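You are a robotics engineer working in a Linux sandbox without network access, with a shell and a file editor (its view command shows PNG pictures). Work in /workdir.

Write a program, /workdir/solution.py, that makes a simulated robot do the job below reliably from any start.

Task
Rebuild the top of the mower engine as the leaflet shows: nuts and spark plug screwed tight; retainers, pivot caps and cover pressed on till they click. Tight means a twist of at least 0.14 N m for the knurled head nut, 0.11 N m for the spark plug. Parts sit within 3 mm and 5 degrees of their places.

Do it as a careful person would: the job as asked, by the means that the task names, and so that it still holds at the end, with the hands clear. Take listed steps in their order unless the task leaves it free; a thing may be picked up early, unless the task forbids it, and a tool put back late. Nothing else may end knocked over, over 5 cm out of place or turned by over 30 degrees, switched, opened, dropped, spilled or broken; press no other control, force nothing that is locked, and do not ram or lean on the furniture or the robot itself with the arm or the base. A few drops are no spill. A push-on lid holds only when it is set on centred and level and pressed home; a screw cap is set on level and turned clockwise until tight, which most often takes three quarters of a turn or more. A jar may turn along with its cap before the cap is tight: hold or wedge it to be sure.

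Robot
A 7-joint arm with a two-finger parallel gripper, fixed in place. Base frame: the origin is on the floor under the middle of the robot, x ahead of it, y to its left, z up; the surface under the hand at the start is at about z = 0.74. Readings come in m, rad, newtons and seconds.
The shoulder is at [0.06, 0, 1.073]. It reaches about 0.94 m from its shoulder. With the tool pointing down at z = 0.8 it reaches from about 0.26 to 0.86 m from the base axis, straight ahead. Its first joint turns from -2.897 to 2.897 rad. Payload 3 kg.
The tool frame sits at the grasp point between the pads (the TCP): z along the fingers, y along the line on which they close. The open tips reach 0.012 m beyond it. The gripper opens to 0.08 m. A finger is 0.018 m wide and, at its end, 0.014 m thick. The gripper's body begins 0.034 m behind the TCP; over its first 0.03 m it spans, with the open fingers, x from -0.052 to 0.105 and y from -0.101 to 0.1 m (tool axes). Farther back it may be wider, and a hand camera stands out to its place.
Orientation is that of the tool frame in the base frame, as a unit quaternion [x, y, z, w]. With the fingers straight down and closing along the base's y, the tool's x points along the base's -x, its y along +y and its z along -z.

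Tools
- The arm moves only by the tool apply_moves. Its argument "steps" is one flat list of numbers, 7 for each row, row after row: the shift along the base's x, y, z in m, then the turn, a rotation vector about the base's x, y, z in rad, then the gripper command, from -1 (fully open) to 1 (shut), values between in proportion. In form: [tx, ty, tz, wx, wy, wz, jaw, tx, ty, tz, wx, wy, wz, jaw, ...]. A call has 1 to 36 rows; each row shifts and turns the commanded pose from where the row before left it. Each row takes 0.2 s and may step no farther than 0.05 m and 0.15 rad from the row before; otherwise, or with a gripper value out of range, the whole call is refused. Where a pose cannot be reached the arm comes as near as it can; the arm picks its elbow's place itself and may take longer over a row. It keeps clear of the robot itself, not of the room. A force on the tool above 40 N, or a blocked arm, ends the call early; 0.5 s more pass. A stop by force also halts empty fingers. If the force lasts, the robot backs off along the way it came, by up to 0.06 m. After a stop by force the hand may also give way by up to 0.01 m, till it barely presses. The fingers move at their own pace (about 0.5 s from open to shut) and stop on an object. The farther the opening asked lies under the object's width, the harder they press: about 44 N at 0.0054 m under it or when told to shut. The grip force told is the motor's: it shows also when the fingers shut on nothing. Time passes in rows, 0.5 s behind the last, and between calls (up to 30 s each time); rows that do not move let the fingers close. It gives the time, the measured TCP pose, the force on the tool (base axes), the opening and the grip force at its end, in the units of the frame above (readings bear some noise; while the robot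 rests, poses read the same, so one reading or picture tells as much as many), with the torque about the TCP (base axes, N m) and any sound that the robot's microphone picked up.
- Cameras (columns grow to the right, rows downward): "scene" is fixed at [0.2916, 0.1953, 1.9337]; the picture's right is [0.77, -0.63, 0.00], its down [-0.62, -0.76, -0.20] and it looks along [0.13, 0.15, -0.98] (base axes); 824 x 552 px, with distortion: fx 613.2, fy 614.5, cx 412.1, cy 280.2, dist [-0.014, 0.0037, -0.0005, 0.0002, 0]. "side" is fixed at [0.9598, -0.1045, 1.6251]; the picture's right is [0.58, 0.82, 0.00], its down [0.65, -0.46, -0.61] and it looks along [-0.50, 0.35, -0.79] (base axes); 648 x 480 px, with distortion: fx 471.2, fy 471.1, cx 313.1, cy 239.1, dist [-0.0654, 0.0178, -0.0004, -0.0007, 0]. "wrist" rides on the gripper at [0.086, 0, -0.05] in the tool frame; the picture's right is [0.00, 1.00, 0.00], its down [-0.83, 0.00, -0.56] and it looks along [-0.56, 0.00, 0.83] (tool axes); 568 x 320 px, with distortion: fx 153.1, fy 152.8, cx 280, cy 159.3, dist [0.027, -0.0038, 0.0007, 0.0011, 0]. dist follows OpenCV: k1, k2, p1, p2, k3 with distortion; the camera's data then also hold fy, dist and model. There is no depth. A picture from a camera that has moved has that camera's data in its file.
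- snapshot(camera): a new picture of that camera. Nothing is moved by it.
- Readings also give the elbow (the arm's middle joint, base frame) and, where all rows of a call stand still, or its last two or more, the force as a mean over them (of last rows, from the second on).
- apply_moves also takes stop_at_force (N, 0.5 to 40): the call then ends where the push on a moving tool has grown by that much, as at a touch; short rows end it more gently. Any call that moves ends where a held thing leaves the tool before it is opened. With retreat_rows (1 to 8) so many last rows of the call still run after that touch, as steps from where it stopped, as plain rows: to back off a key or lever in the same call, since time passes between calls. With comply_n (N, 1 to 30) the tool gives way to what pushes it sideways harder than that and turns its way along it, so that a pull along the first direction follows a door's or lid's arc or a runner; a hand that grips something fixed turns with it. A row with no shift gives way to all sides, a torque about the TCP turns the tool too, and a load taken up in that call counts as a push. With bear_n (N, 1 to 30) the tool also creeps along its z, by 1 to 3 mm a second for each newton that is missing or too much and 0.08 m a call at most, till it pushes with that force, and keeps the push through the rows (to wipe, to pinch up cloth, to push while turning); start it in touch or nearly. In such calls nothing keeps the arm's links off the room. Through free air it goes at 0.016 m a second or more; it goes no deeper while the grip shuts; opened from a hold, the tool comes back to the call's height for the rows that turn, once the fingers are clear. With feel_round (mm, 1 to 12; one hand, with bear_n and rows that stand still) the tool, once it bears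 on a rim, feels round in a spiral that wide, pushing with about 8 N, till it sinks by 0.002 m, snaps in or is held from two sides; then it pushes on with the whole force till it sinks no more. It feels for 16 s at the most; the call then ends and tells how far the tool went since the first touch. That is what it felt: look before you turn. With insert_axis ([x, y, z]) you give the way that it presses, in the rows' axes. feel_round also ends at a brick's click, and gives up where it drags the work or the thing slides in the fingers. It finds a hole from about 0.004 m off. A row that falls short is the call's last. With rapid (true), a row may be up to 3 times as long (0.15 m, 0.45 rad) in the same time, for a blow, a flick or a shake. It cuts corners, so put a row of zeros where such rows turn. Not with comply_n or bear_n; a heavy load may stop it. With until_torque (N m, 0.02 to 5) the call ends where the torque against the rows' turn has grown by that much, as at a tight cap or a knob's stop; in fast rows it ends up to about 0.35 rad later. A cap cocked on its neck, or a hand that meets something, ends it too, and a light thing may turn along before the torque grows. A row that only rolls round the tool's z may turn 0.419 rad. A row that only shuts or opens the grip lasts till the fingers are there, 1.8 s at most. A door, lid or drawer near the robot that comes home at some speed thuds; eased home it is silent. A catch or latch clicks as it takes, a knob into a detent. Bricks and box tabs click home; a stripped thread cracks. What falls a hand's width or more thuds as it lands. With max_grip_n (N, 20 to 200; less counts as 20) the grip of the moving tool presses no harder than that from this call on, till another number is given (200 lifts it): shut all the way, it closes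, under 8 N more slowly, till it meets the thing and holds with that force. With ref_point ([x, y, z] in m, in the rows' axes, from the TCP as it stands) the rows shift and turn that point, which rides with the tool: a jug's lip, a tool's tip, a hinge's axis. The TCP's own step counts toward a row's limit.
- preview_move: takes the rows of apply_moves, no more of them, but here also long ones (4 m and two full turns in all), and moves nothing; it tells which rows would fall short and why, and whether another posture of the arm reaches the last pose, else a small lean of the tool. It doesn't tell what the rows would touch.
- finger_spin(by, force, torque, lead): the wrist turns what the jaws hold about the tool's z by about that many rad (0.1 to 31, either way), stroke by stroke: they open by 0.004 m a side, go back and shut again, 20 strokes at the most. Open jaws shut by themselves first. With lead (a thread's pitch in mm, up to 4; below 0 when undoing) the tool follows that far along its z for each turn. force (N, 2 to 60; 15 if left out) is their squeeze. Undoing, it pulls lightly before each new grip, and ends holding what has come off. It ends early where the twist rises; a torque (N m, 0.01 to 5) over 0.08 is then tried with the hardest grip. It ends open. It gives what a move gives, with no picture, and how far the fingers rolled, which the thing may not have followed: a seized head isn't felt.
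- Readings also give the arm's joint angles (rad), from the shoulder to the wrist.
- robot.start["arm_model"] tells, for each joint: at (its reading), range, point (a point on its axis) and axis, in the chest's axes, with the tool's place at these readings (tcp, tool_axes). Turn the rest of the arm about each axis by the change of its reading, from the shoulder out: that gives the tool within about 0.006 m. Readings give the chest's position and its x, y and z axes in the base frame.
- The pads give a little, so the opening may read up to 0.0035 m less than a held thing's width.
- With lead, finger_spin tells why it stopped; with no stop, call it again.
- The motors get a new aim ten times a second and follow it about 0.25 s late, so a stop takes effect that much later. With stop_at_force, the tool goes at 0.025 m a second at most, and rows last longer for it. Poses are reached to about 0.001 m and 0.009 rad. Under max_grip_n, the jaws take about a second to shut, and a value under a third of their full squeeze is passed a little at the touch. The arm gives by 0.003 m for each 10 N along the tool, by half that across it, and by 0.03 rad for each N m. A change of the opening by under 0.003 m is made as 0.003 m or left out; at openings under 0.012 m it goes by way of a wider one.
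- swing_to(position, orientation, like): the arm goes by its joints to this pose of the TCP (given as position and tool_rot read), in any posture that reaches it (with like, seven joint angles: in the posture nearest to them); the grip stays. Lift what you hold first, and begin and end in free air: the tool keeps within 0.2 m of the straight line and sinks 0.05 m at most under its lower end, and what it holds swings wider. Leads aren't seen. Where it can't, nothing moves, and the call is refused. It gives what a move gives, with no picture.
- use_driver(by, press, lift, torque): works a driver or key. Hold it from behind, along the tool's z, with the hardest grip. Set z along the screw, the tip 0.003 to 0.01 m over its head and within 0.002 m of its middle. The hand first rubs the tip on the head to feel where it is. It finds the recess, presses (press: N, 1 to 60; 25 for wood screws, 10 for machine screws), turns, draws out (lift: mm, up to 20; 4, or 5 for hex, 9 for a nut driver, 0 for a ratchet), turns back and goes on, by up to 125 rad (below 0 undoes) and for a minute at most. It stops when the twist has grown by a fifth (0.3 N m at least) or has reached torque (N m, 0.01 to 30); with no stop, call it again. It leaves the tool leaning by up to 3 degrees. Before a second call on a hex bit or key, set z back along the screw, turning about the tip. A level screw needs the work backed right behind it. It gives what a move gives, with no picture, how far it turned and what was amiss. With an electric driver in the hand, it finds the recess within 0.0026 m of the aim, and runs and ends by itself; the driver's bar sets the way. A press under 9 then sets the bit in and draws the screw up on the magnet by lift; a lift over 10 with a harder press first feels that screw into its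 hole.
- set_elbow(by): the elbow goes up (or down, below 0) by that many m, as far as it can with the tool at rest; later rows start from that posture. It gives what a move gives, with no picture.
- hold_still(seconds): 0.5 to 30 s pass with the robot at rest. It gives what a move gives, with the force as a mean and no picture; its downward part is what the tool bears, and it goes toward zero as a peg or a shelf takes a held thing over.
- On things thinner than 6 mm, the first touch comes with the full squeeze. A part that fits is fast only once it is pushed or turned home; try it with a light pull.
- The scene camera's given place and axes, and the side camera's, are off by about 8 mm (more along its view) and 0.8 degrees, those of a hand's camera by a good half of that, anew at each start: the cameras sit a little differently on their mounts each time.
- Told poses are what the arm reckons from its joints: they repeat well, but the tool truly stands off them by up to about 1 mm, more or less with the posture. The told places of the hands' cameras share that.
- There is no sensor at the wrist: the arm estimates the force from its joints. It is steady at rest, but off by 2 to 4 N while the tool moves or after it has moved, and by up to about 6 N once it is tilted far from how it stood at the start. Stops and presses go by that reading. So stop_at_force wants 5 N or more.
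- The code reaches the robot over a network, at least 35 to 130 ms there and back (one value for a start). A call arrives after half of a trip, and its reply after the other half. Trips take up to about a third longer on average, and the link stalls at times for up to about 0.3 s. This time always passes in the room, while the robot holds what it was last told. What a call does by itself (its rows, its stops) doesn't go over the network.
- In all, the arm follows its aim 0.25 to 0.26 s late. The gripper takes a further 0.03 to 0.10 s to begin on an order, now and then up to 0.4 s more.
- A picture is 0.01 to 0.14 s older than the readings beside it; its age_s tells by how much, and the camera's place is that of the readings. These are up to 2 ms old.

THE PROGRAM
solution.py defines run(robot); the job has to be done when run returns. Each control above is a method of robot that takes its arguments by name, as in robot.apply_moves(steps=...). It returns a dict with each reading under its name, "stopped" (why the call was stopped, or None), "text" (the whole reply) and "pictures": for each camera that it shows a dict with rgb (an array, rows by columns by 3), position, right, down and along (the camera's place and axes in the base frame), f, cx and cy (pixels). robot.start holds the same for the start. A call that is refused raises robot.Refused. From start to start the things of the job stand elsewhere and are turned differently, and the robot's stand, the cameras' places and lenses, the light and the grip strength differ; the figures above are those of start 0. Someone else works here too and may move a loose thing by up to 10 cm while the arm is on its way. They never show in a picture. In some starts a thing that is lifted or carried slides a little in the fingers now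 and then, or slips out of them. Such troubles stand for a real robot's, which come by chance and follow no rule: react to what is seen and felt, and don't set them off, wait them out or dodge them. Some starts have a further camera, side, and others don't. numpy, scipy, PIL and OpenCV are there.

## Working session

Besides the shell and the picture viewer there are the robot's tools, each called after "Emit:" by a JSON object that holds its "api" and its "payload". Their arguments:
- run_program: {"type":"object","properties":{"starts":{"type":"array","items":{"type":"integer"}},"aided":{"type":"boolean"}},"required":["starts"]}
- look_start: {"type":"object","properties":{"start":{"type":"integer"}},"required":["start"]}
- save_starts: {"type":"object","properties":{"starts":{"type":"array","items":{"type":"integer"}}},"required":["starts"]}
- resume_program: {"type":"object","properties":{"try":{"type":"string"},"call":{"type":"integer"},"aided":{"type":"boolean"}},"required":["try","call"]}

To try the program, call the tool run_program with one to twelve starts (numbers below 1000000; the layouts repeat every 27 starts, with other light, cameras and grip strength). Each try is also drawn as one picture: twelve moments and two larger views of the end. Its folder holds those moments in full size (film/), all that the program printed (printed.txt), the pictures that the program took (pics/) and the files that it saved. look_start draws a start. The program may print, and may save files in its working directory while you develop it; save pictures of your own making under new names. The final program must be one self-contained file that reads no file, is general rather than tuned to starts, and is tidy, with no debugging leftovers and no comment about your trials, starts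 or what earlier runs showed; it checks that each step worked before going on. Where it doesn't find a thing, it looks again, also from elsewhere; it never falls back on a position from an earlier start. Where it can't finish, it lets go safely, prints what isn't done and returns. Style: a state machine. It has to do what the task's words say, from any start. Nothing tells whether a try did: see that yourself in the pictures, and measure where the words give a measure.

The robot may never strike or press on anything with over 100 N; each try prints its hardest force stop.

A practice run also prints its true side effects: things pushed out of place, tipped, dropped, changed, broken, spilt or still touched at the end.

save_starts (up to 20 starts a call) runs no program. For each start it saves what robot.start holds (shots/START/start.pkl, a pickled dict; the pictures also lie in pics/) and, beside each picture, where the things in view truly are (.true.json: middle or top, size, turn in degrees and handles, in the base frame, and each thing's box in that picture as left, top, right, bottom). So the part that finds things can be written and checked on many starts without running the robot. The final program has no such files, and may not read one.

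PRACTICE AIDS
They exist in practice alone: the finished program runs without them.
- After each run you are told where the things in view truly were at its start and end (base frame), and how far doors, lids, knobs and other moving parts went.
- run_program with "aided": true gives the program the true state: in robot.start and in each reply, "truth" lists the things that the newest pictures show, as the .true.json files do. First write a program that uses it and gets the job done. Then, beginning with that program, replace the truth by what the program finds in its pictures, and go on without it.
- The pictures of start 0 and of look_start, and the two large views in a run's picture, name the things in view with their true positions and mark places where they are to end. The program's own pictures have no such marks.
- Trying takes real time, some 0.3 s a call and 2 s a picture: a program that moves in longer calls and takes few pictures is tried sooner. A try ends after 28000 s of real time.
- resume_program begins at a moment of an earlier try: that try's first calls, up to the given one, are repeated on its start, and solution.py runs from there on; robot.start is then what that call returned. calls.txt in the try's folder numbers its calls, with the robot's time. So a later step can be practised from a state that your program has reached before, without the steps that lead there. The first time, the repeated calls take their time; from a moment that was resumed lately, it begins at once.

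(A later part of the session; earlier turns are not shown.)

View /workdir/tmp/mont0.png

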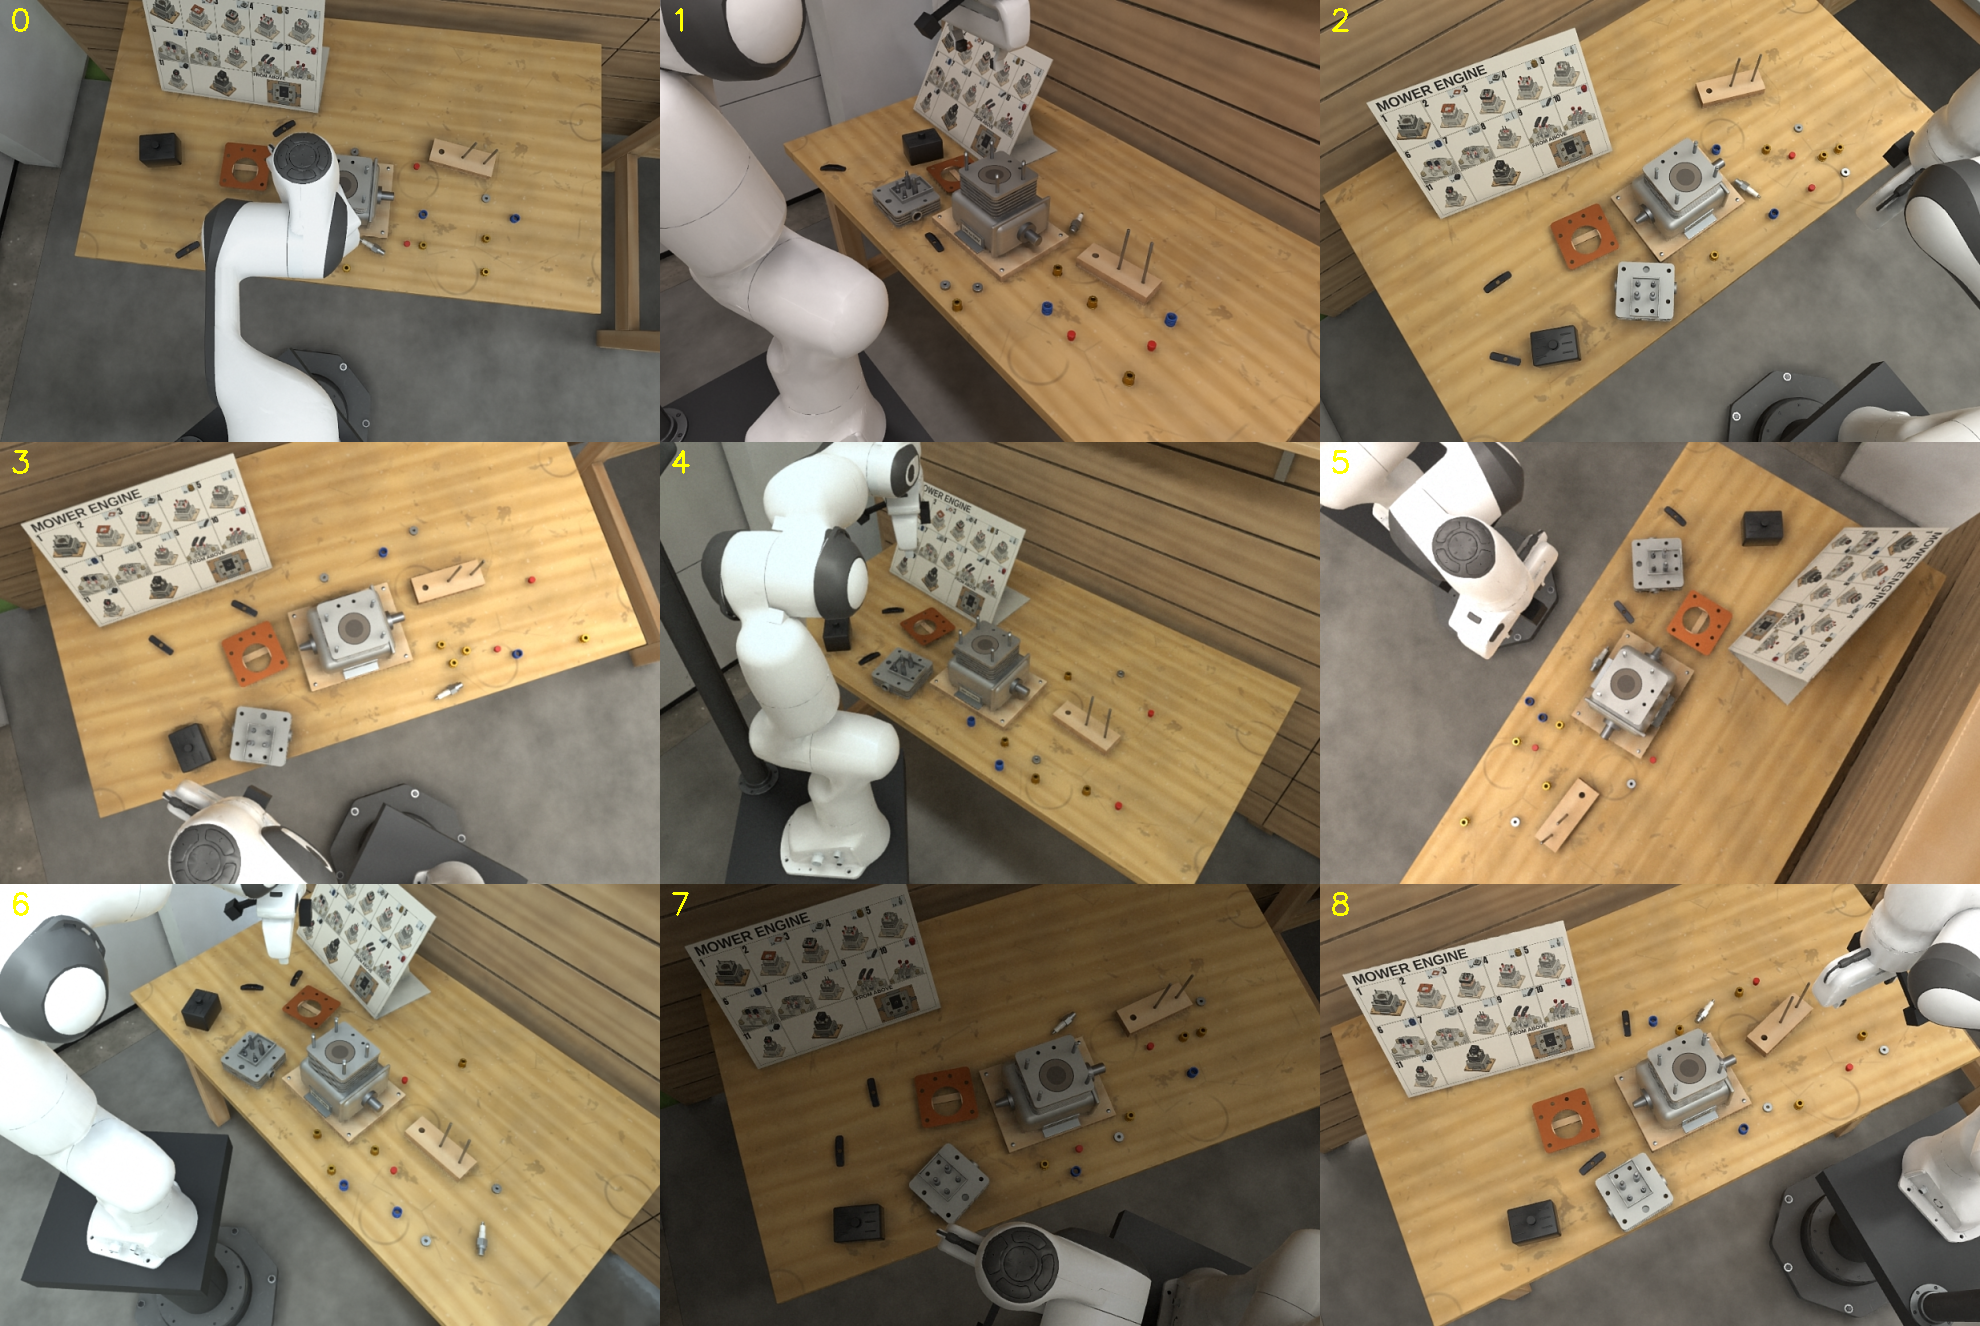

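View /workdir/tmp/mont1.png

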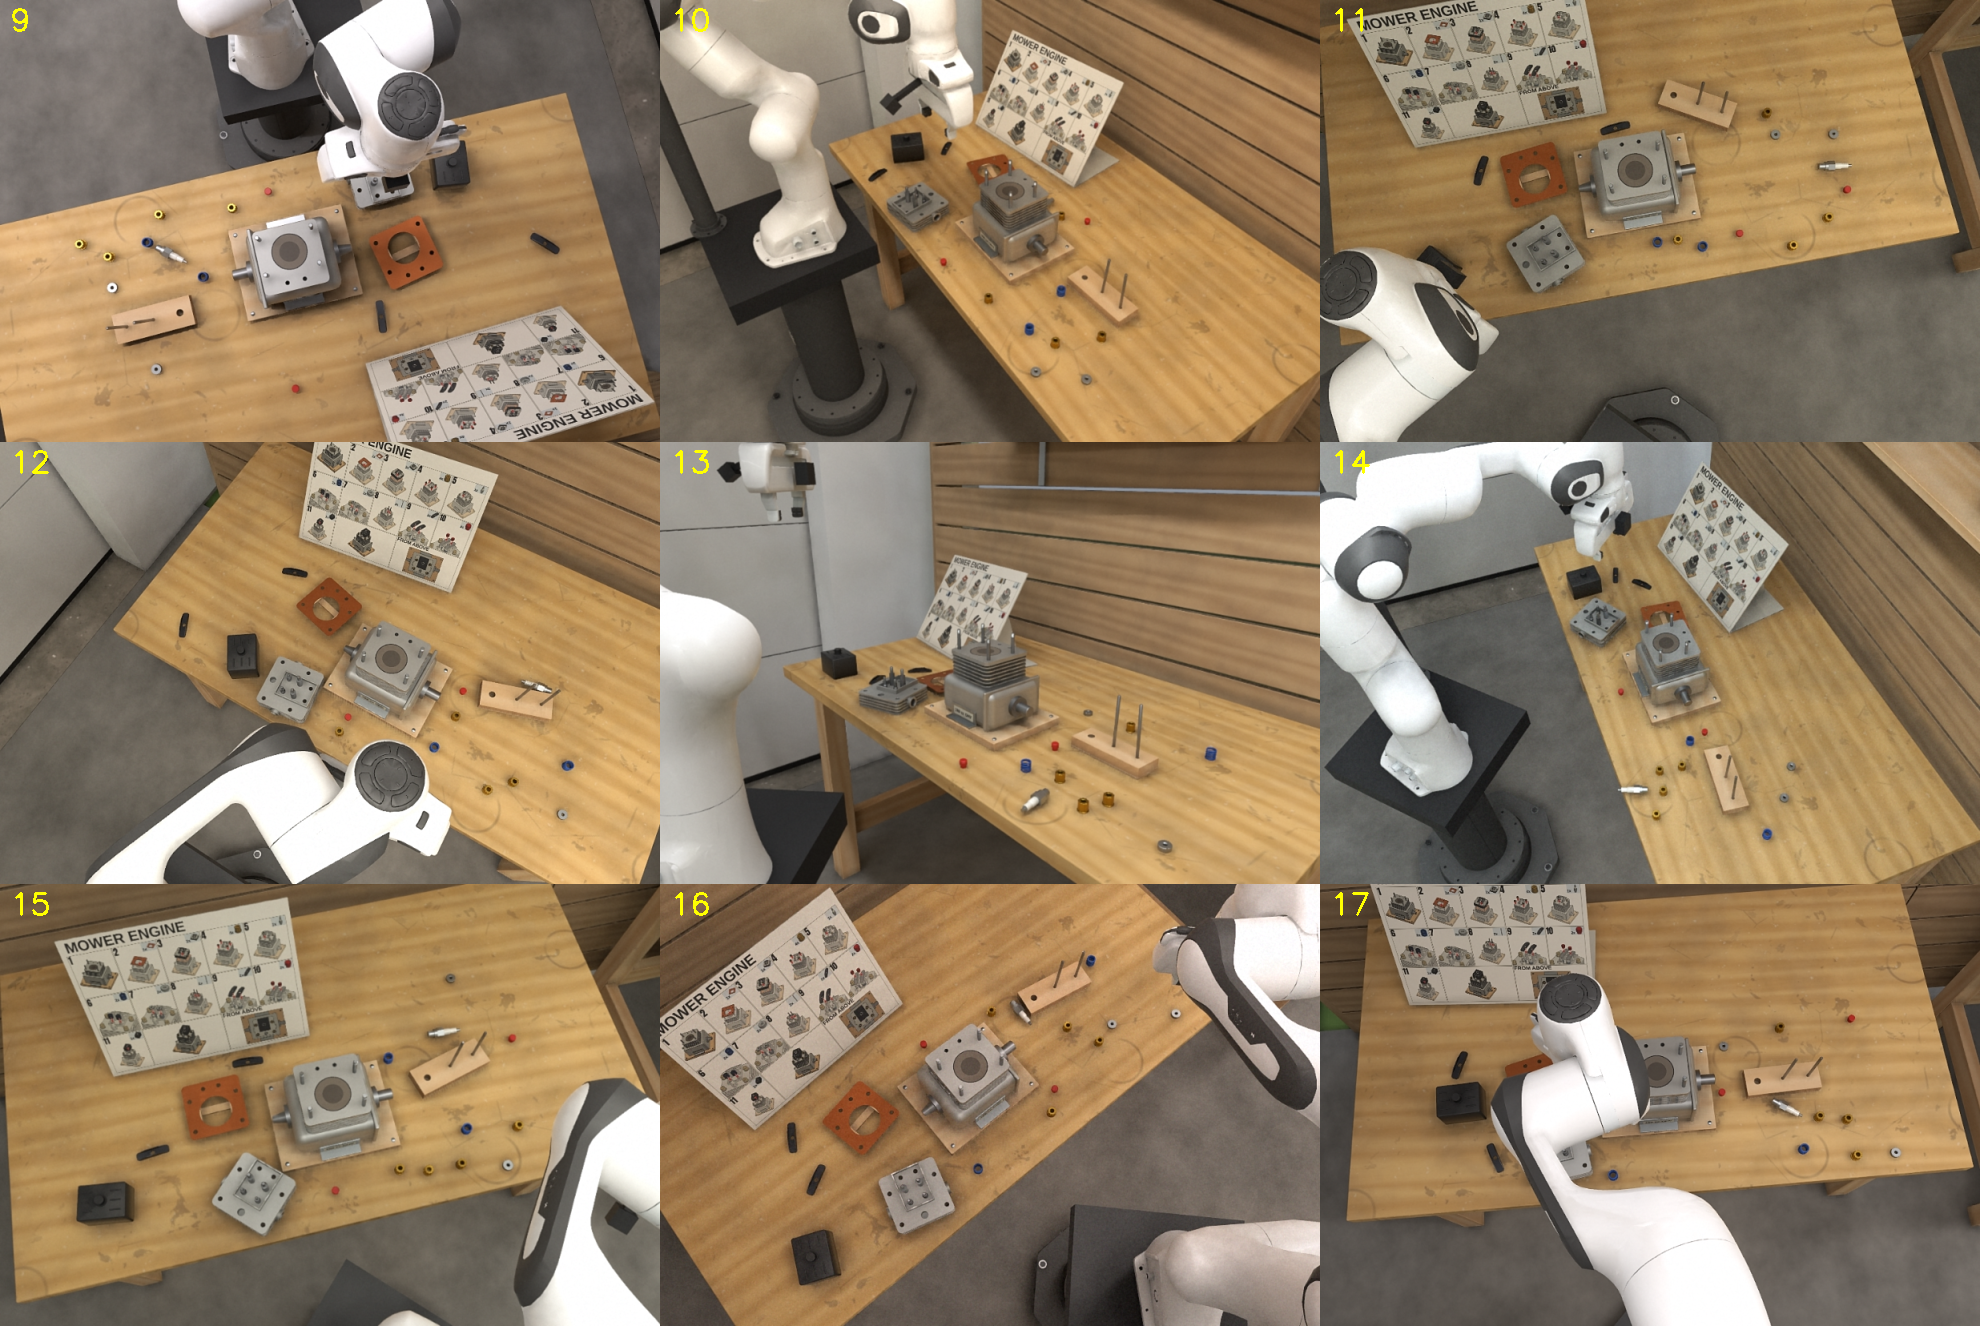

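View /workdir/tmp/mont2.png

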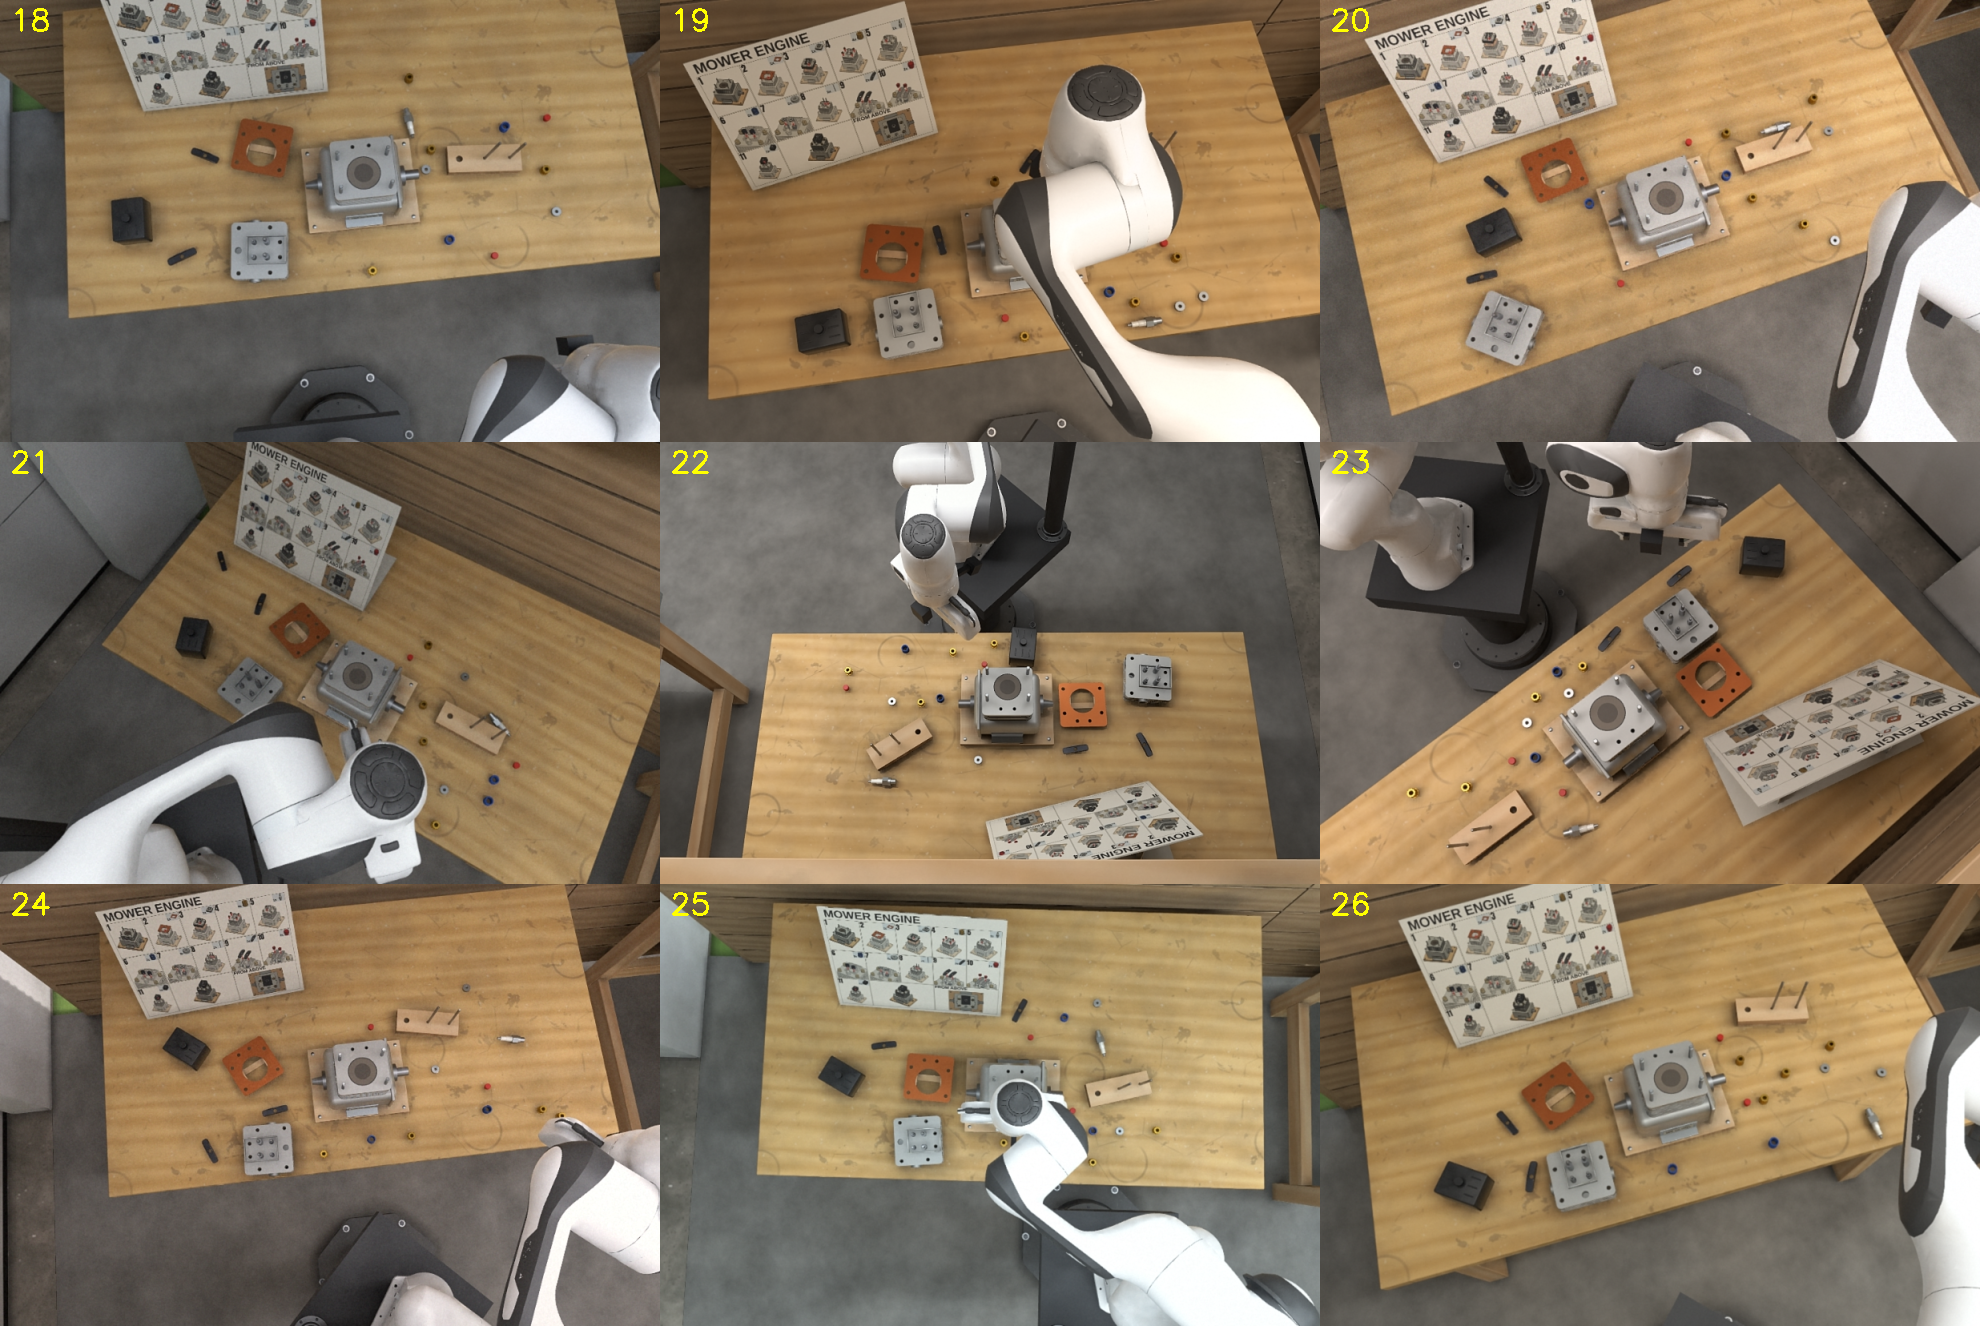

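```bash
cd /workdir; cat > tmp/m.py <<'E'
import pickle,cv2,numpy as np,json
d=pickle.load(open(f'shots/3/start.pkl','rb'))
im=d['pictures']['scene']['rgb'][:,:,::-1]
src=np.float32([[22,82],[234,13],[272,126],[101,186]])*824/660
M=cv2.getPerspectiveTransform(src,np.float32([[0,0],[1400,0],[1400,1000],[0,1000]]))
cv2.imwrite('tmp/leaf.png',cv2.warpPerspective(im,M,(1400,1000),flags=cv2.INTER_LANCZOS4))
E
python3 tmp/m.py
```

```text
(no output)
```

View /workdir/tmp/leaf.png

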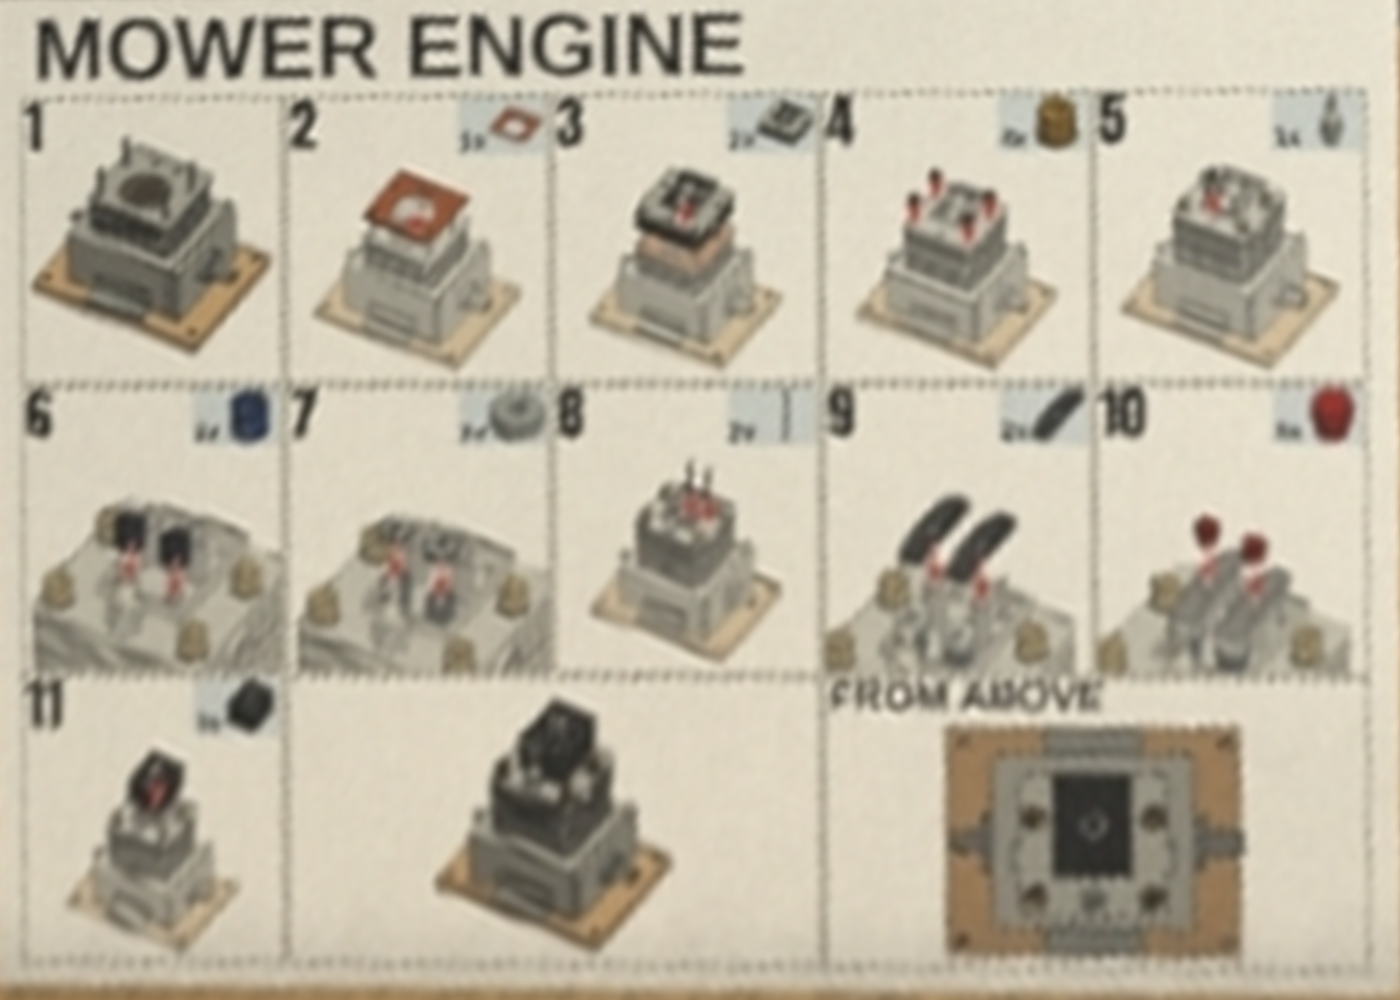

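```bash
cd /workdir; cat > tmp/m.py <<'E'
import pickle,cv2,numpy as np,json,glob,collections
names=collections.Counter()
for s in range(40):
    T={}
    for f in glob.glob(f'shots/{s}/pics/*.true.json'):
        j=json.load(open(f))
        assert set(j)=={'time_s','things'},j.keys()
        for t in j['things']:
            T[(t['name'],tuple(t['centre']))]=t
    for k in T: names[k[0]]+=1
    if s in (1,2,3,30):
        print(s)
        for k in sorted(T): print('  ',{a:b for a,b in T[k].items() if a!='box'})
print(names)
E
python3 tmp/m.py
```

```text
1
   {'name': 'copper head gasket', 'centre': [0.602, 0.422, 0.755], 'size': [0.12, 0.118, 0.002], 'yaw': -98.0, 'tilt': 0, 'foot_top_z': [0.754, 0.755]}
   {'name': 'cylinder head', 'centre': [0.445, 0.407, 0.78], 'size': [0.132, 0.118, 0.08], 'yaw': -93.0, 'tilt': 0, 'foot_top_z': [0.74, 0.82]}
   {'name': 'knurled head nut', 'centre': [0.349, 0.083, 0.749], 'size': [0.02, 0.02, 0.018], 'yaw': 63.0, 'tilt': 0, 'foot_top_z': [0.74, 0.758]}
   {'name': 'knurled head nut', 'centre': [0.475, -0.227, 0.749], 'size': [0.02, 0.02, 0.018], 'yaw': -165.0, 'tilt': 0, 'foot_top_z': [0.74, 0.758]}
   {'name': 'knurled head nut', 'centre': [0.552, -0.074, 0.749], 'size': [0.02, 0.02, 0.018], 'yaw': -113.0, 'tilt': 0, 'foot_top_z': [0.74, 0.758]}
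   {'name': 'knurled head nut', 'centre': [0.56, 0.028, 0.749], 'size': [0.02, 0.02, 0.018], 'yaw': 115.0, 'tilt': 0, 'foot_top_z': [0.74, 0.758]}
   {'name': 'push rod', 'centre': [0.645, -0.057, 0.808], 'size': [0.006, 0.006, 0.126], 'yaw': -82.0, 'tilt': 2, 'foot_top_z': [0.745, 0.871]}
   {'name': 'push rod', 'centre': [0.651, -0.109, 0.808], 'size': [0.006, 0.006, 0.126], 'yaw': -82.0, 'tilt': 2, 'foot_top_z': [0.745, 0.871]}
   {'name': 'red pivot cap', 'centre': [0.557, -0.209, 0.748], 'size': [0.015, 0.015, 0.016], 'yaw': 95.0, 'tilt': 0, 'foot_top_z': [0.74, 0.755]}
   {'name': 'rocker arm', 'centre': [0.379, 0.65, 0.745], 'size': [0.016, 0.066, 0.01], 'yaw': -133.0, 'tilt': 0, 'foot_top_z': [0.74, 0.75]}
   {'name': 'rocker arm', 'centre': [0.42, 0.261, 0.745], 'size': [0.016, 0.066, 0.01], 'yaw': 174.0, 'tilt': 0, 'foot_top_z': [0.74, 0.75]}
   {'name': 'spark plug', 'centre': [0.697, 0.106, 0.75], 'size': [0.023, 0.02, 0.07], 'yaw': 115.0, 'tilt': 90, 'foot_top_z': [0.74, 0.76]}
   {'name': 'spring retainer', 'centre': [0.364, 0.142, 0.744], 'size': [0.021, 0.021, 0.008], 'yaw': 81.0, 'tilt': 0, 'foot_top_z': [0.74, 0.748]}
   {'name': 'spring retainer', 'centre': [0.409, 0.097, 0.744], 'size': [0.021, 0.021, 0.008], 'yaw': 92.0, 'tilt': 0, 'foot_top_z': [0.74, 0.748]}
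   {'name': 'valve spring', 'centre': [0.474, -0.031, 0.75], 'size': [0.021, 0.021, 0.02], 'yaw': -6.0, 'tilt': 0, 'foot_top_z': [0.74, 0.76]}
   {'name': 'valve spring', 'centre': [0.63, -0.195, 0.75], 'size': [0.021, 0.021, 0.02], 'yaw': 171.0, 'tilt': 0, 'foot_top_z': [0.74, 0.76]}
2
   {'name': 'copper head gasket', 'centre': [0.754, 0.218, 0.755], 'size': [0.12, 0.118, 0.002], 'yaw': -101.0, 'tilt': 0, 'foot_top_z': [0.754, 0.755]}
   {'name': 'cylinder head', 'centre': [0.573, 0.184, 0.78], 'size': [0.132, 0.118, 0.08], 'yaw': 51.0, 'tilt': 0, 'foot_top_z': [0.74, 0.82]}
   {'name': 'knurled head nut', 'centre': [0.549, 0.014, 0.749], 'size': [0.02, 0.02, 0.018], 'yaw': -110.0, 'tilt': 0, 'foot_top_z': [0.74, 0.758]}
   {'name': 'knurled head nut', 'centre': [0.578, -0.387, 0.749], 'size': [0.02, 0.02, 0.018], 'yaw': 160.0, 'tilt': 0, 'foot_top_z': [0.74, 0.758]}
   {'name': 'knurled head nut', 'centre': [0.585, -0.343, 0.749], 'size': [0.02, 0.02, 0.018], 'yaw': 153.0, 'tilt': 0, 'foot_top_z': [0.74, 0.758]}
   {'name': 'knurled head nut', 'centre': [0.678, -0.248, 0.749], 'size': [0.02, 0.02, 0.018], 'yaw': 52.0, 'tilt': 0, 'foot_top_z': [0.74, 0.758]}
   {'name': 'push rod', 'centre': [0.835, -0.333, 0.808], 'size': [0.006, 0.006, 0.126], 'yaw': -111.0, 'tilt': 2, 'foot_top_z': [0.745, 0.871]}
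   {'name': 'push rod', 'centre': [0.855, -0.284, 0.808], 'size': [0.006, 0.006, 0.126], 'yaw': -111.0, 'tilt': 2, 'foot_top_z': [0.745, 0.871]}
   {'name': 'red pivot cap', 'centre': [0.541, -0.267, 0.748], 'size': [0.015, 0.015, 0.016], 'yaw': -44.0, 'tilt': 0, 'foot_top_z': [0.74, 0.755]}
   {'name': 'rocker arm', 'centre': [0.634, 0.499, 0.745], 'size': [0.016, 0.066, 0.01], 'yaw': 131.0, 'tilt': 0, 'foot_top_z': [0.74, 0.75]}
   {'name': 'rocker arm', 'centre': [0.782, 0.427, 0.745], 'size': [0.016, 0.066, 0.01], 'yaw': 1.0, 'tilt': 0, 'foot_top_z': [0.74, 0.75]}
   {'name': 'spark plug', 'centre': [0.627, -0.147, 0.75], 'size': [0.023, 0.02, 0.07], 'yaw': -75.0, 'tilt': 90, 'foot_top_z': [0.74, 0.76]}
   {'name': 'spring retainer', 'centre': [0.524, -0.359, 0.744], 'size': [0.021, 0.021, 0.008], 'yaw': 109.0, 'tilt': 0, 'foot_top_z': [0.74, 0.748]}
   {'name': 'spring retainer', 'centre': [0.677, -0.349, 0.744], 'size': [0.021, 0.021, 0.008], 'yaw': 23.0, 'tilt': 0, 'foot_top_z': [0.74, 0.748]}
   {'name': 'valve spring', 'centre': [0.545, -0.155, 0.75], 'size': [0.021, 0.021, 0.02], 'yaw': -154.0, 'tilt': 0, 'foot_top_z': [0.74, 0.76]}
   {'name': 'valve spring', 'centre': [0.747, -0.151, 0.75], 'size': [0.021, 0.021, 0.02], 'yaw': 159.0, 'tilt': 0, 'foot_top_z': [0.74, 0.76]}
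3
   {'name': 'copper head gasket', 'centre': [0.325, 0.631, 0.755], 'size': [0.12, 0.118, 0.002], 'yaw': -38.0, 'tilt': 0, 'foot_top_z': [0.754, 0.755]}
   {'name': 'cylinder head', 'centre': [0.169, 0.53, 0.78], 'size': [0.132, 0.118, 0.08], 'yaw': 110.0, 'tilt': 0, 'foot_top_z': [0.74, 0.82]}
   {'name': 'knurled head nut', 'centre': [0.514, 0.223, 0.749], 'size': [0.02, 0.02, 0.018], 'yaw': 132.0, 'tilt': 0, 'foot_top_z': [0.74, 0.758]}
   {'name': 'knurled head nut', 'centre': [0.539, 0.266, 0.749], 'size': [0.02, 0.02, 0.018], 'yaw': -26.0, 'tilt': 0, 'foot_top_z': [0.74, 0.758]}
   {'name': 'knurled head nut', 'centre': [0.553, 0.21, 0.749], 'size': [0.02, 0.02, 0.018], 'yaw': 41.0, 'tilt': 0, 'foot_top_z': [0.74, 0.758]}
   {'name': 'knurled head nut', 'centre': [0.703, -0.018, 0.749], 'size': [0.02, 0.02, 0.018], 'yaw': 86.0, 'tilt': 0, 'foot_top_z': [0.74, 0.758]}
   {'name': 'push rod', 'centre': [0.677, 0.316, 0.808], 'size': [0.006, 0.006, 0.126], 'yaw': -46.0, 'tilt': 2, 'foot_top_z': [0.745, 0.871]}
   {'name': 'push rod', 'centre': [0.712, 0.277, 0.808], 'size': [0.006, 0.006, 0.126], 'yaw': -46.0, 'tilt': 2, 'foot_top_z': [0.745, 0.871]}
   {'name': 'red pivot cap', 'centre': [0.589, 0.148, 0.748], 'size': [0.015, 0.015, 0.016], 'yaw': 51.0, 'tilt': 0, 'foot_top_z': [0.74, 0.755]}
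   {'name': 'rocker arm', 'centre': [0.244, 0.834, 0.745], 'size': [0.016, 0.066, 0.01], 'yaw': 172.0, 'tilt': 0, 'foot_top_z': [0.74, 0.75]}
   {'name': 'rocker arm', 'centre': [0.407, 0.706, 0.745], 'size': [0.016, 0.066, 0.01], 'yaw': 1.0, 'tilt': 0, 'foot_top_z': [0.74, 0.75]}
   {'name': 'spark plug', 'centre': [0.45, 0.205, 0.75], 'size': [0.023, 0.02, 0.07], 'yaw': -124.0, 'tilt': 90, 'foot_top_z': [0.74, 0.76]}
   {'name': 'spring retainer', 'centre': [0.557, 0.576, 0.744], 'size': [0.021, 0.021, 0.008], 'yaw': 118.0, 'tilt': 0, 'foot_top_z': [0.74, 0.748]}
   {'name': 'spring retainer', 'centre': [0.755, 0.442, 0.744], 'size': [0.021, 0.021, 0.008], 'yaw': 97.0, 'tilt': 0, 'foot_top_z': [0.74, 0.748]}
   {'name': 'valve spring', 'centre': [0.6, 0.103, 0.75], 'size': [0.021, 0.021, 0.02], 'yaw': 57.0, 'tilt': 0, 'foot_top_z': [0.74, 0.76]}
   {'name': 'valve spring', 'centre': [0.673, 0.481, 0.75], 'size': [0.021, 0.021, 0.02], 'yaw': -108.0, 'tilt': 0, 'foot_top_z': [0.74, 0.76]}
30
   {'name': 'copper head gasket', 'centre': [0.325, 0.631, 0.755], 'size': [0.12, 0.118, 0.002], 'yaw': -38.0, 'tilt': 0, 'foot_top_z': [0.754, 0.755]}
   {'name': 'cylinder head', 'centre': [0.169, 0.53, 0.78], 'size': [0.132, 0.118, 0.08], 'yaw': 110.0, 'tilt': 0, 'foot_top_z': [0.74, 0.82]}
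   {'name': 'knurled head nut', 'centre': [0.514, 0.223, 0.749], 'size': [0.02, 0.02, 0.018], 'yaw': 132.0, 'tilt': 0, 'foot_top_z': [0.74, 0.758]}
   {'name': 'knurled head nut', 'centre': [0.539, 0.266, 0.749], 'size': [0.02, 0.02, 0.018], 'yaw': -26.0, 'tilt': 0, 'foot_top_z': [0.74, 0.758]}
   {'name': 'knurled head nut', 'centre': [0.553, 0.21, 0.749], 'size': [0.02, 0.02, 0.018], 'yaw': 41.0, 'tilt': 0, 'foot_top_z': [0.74, 0.758]}
   {'name': 'knurled head nut', 'centre': [0.703, -0.018, 0.749], 'size': [0.02, 0.02, 0.018], 'yaw': 86.0, 'tilt': 0, 'foot_top_z': [0.74, 0.758]}
   {'name': 'push rod', 'centre': [0.677, 0.316, 0.808], 'size': [0.006, 0.006, 0.126], 'yaw': -46.0, 'tilt': 2, 'foot_top_z': [0.745, 0.871]}
   {'name': 'push rod', 'centre': [0.712, 0.277, 0.808], 'size': [0.006, 0.006, 0.126], 'yaw': -46.0, 'tilt': 2, 'foot_top_z': [0.745, 0.871]}
   {'name': 'red pivot cap', 'centre': [0.589, 0.148, 0.748], 'size': [0.015, 0.015, 0.016], 'yaw': 51.0, 'tilt': 0, 'foot_top_z': [0.74, 0.755]}
   {'name': 'rocker arm', 'centre': [0.244, 0.834, 0.745], 'size': [0.016, 0.066, 0.01], 'yaw': 172.0, 'tilt': 0, 'foot_top_z': [0.74, 0.75]}
   {'name': 'rocker arm', 'centre': [0.407, 0.706, 0.745], 'size': [0.016, 0.066, 0.01], 'yaw': 1.0, 'tilt': 0, 'foot_top_z': [0.74, 0.75]}
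   {'name': 'spark plug', 'centre': [0.45, 0.205, 0.75], 'size': [0.023, 0.02, 0.07], 'yaw': -124.0, 'tilt': 90, 'foot_top_z': [0.74, 0.76]}
   {'name': 'spring retainer', 'centre': [0.557, 0.576, 0.744], 'size': [0.021, 0.021, 0.008], 'yaw': 118.0, 'tilt': 0, 'foot_top_z': [0.74, 0.748]}
   {'name': 'spring retainer', 'centre': [0.755, 0.442, 0.744], 'size': [0.021, 0.021, 0.008], 'yaw': 97.0, 'tilt': 0, 'foot_top_z': [0.74, 0.748]}
   {'name': 'valve spring', 'centre': [0.6, 0.103, 0.75], 'size': [0.021, 0.021, 0.02], 'yaw': 57.0, 'tilt': 0, 'foot_top_z': [0.74, 0.76]}
   {'name': 'valve spring', 'centre': [0.673, 0.481, 0.75], 'size': [0.021, 0.021, 0.02], 'yaw': -108.0, 'tilt': 0, 'foot_top_z': [0.74, 0.76]}
Counter({'knurled head nut': 160, 'push rod': 80, 'valve spring': 80, 'rocker arm': 80, 'spring retainer': 80, 'copper head gasket': 40, 'cylinder head': 40, 'spark plug': 40, 'red pivot cap': 40})
```

Emit:
{"api": "look_start", "payload": {"start": 3}}

```text
time: 0.0
position: [0.0746, 0.4409, 1.1858]
tool_rot: [-0.001, 1.0, -0.001, 0.0]
ft_force: [0.0, 0.0, 0.0]
wrist_torque: [0.0, 0.0, 0.0]
finger_gap: 0.08
grip_force: 0.2
joint angles: [1.147, -0.4, 0.33, 2.168, 0.129, 1.358, 1.422]
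elbow: [0.0149, -0.0359, 1.3941]
chest position: [-0.0002, 0.0001, 1.073]
chest axes: [[1.0, 0.0002, 0.0], [-0.0002, 1.0, 0.0], [0.0, 0.0, 1.0]]
pictures: runs/004_start3/pics/000_scene.png, runs/004_start3/pics/000_wrist.png, runs/004_start3/pics/000_side.png
```

View /workdir/runs/004_start3/pics/000_scene.png

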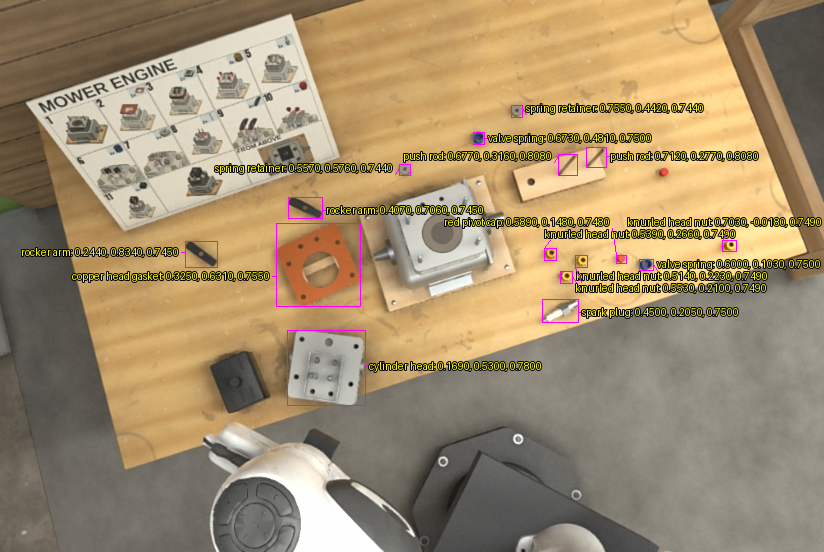

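```bash
cd /workdir; cat > tmp/m.py <<'E'
import pickle,cv2,numpy as np,json,glob,collections
im=np.full((1100,1100,3),255,np.uint8)
col={'copper head gasket':(0,100,255),'cylinder head':(90,90,90),'knurled head nut':(0,200,200),'push rod':(255,0,255),'red pivot cap':(0,0,255),'rocker arm':(0,0,0),'spark plug':(0,180,0),'spring retainer':(200,200,0),'valve spring':(255,0,0)}
P=lambda x,y:(int(600-y*550),int(700-x*550))
for r in (.26,.5,.86): cv2.circle(im,P(0,0),int(r*550),(200,200,200),1)
R=collections.defaultdict(list)
for s in range(27):
    T={}
    for f in glob.glob(f'shots/{s}/pics/*.true.json'):
        for t in json.load(open(f))['things']: T[(t['name'],tuple(t['centre']))]=t
    for (n,c),t in T.items():
        cv2.circle(im,P(*c[:2]),4,col[n],-1); R[n].append((np.hypot(c[0]-.06,c[1]),s,t['tilt']))
    ks=list(T)
    dm=sorted((round(float(np.linalg.norm(np.array(a[1][:2])-b[1][:2])),3),a[0],b[0]) for i,a in enumerate(ks) for b in ks[:i])
    print(s,dm[:2])
for n in R: print(n,min(R[n]),max(R[n]),set(r[2] for r in R[n]))
cv2.imwrite('tmp/a.png',im)
E
python3 tmp/m.py
```

```text
0 [(0.053, 'push rod', 'push rod'), (0.078, 'knurled head nut', 'valve spring')]
1 [(0.052, 'push rod', 'push rod'), (0.061, 'spring retainer', 'knurled head nut')]
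2 [(0.045, 'knurled head nut', 'knurled head nut'), (0.053, 'push rod', 'push rod')]
3 [(0.041, 'knurled head nut', 'knurled head nut'), (0.046, 'red pivot cap', 'valve spring')]
4 [(0.052, 'push rod', 'push rod'), (0.055, 'spring retainer', 'knurled head nut')]
5 [(0.043, 'knurled head nut', 'valve spring'), (0.049, 'valve spring', 'valve spring')]
6 [(0.046, 'knurled head nut', 'valve spring'), (0.053, 'push rod', 'push rod')]
7 [(0.042, 'knurled head nut', 'knurled head nut'), (0.049, 'red pivot cap', 'valve spring')]
8 [(0.052, 'push rod', 'push rod'), (0.057, 'spring retainer', 'knurled head nut')]
9 [(0.053, 'push rod', 'push rod'), (0.057, 'spark plug', 'valve spring')]
10 [(0.052, 'push rod', 'push rod'), (0.057, 'spark plug', 'knurled head nut')]
11 [(0.042, 'knurled head nut', 'valve spring'), (0.05, 'spring retainer', 'knurled head nut')]
12 [(0.051, 'spark plug', 'push rod'), (0.053, 'push rod', 'push rod')]
13 [(0.047, 'knurled head nut', 'knurled head nut'), (0.052, 'push rod', 'push rod')]
14 [(0.052, 'push rod', 'push rod'), (0.054, 'knurled head nut', 'knurled head nut')]
15 [(0.053, 'push rod', 'push rod'), (0.056, 'knurled head nut', 'knurled head nut')]
16 [(0.052, 'push rod', 'push rod'), (0.054, 'spring retainer', 'knurled head nut')]
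17 [(0.052, 'push rod', 'push rod'), (0.06, 'knurled head nut', 'knurled head nut')]
18 [(0.046, 'spring retainer', 'knurled head nut'), (0.053, 'push rod', 'push rod')]
19 [(0.039, 'red pivot cap', 'knurled head nut'), (0.044, 'spark plug', 'knurled head nut')]
20 [(0.053, 'push rod', 'push rod'), (0.055, 'spark plug', 'push rod')]
21 [(0.048, 'spark plug', 'push rod'), (0.052, 'push rod', 'push rod')]
22 [(0.047, 'red pivot cap', 'knurled head nut'), (0.052, 'knurled head nut', 'valve spring')]
23 [(0.048, 'red pivot cap', 'valve spring'), (0.052, 'push rod', 'push rod')]
24 [(0.05, 'knurled head nut', 'knurled head nut'), (0.053, 'push rod', 'push rod')]
25 [(0.052, 'push rod', 'push rod'), (0.07, 'spring retainer', 'valve spring')]
26 [(0.038, 'red pivot cap', 'knurled head nut'), (0.053, 'push rod', 'push rod')]
copper head gasket (np.float64(0.49851379118335337), 10, 0) (np.float64(0.788236005267458), 8, 0) {0}
cylinder head (np.float64(0.25842793966597344), 10, 0) (np.float64(0.6676121628610432), 22, 0) {0}
push rod (np.float64(0.4149457795905388), 25, 2) (np.float64(0.8442043591453433), 2, 2) {2}
valve spring (np.float64(0.320777181233329), 25, 0) (np.float64(0.8519448338947774), 13, 0) {0}
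rocker arm (np.float64(0.2573033229478391), 10, 0) (np.float64(0.8540562042395102), 3, 0) {0}
knurled head nut (np.float64(0.24438698819699872), 25, 0) (np.float64(0.8620812026717669), 18, 0) {0}
spark plug (np.float64(0.4099560952102066), 19, 90) (np.float64(0.8702534113693551), 12, 90) {90}
spring retainer (np.float64(0.2820248216026384), 8, 0) (np.float64(0.853724194339132), 11, 0) {0}
red pivot cap (np.float64(0.27818878482066817), 8, 0) (np.float64(0.8818310495780924), 18, 0) {0}
```

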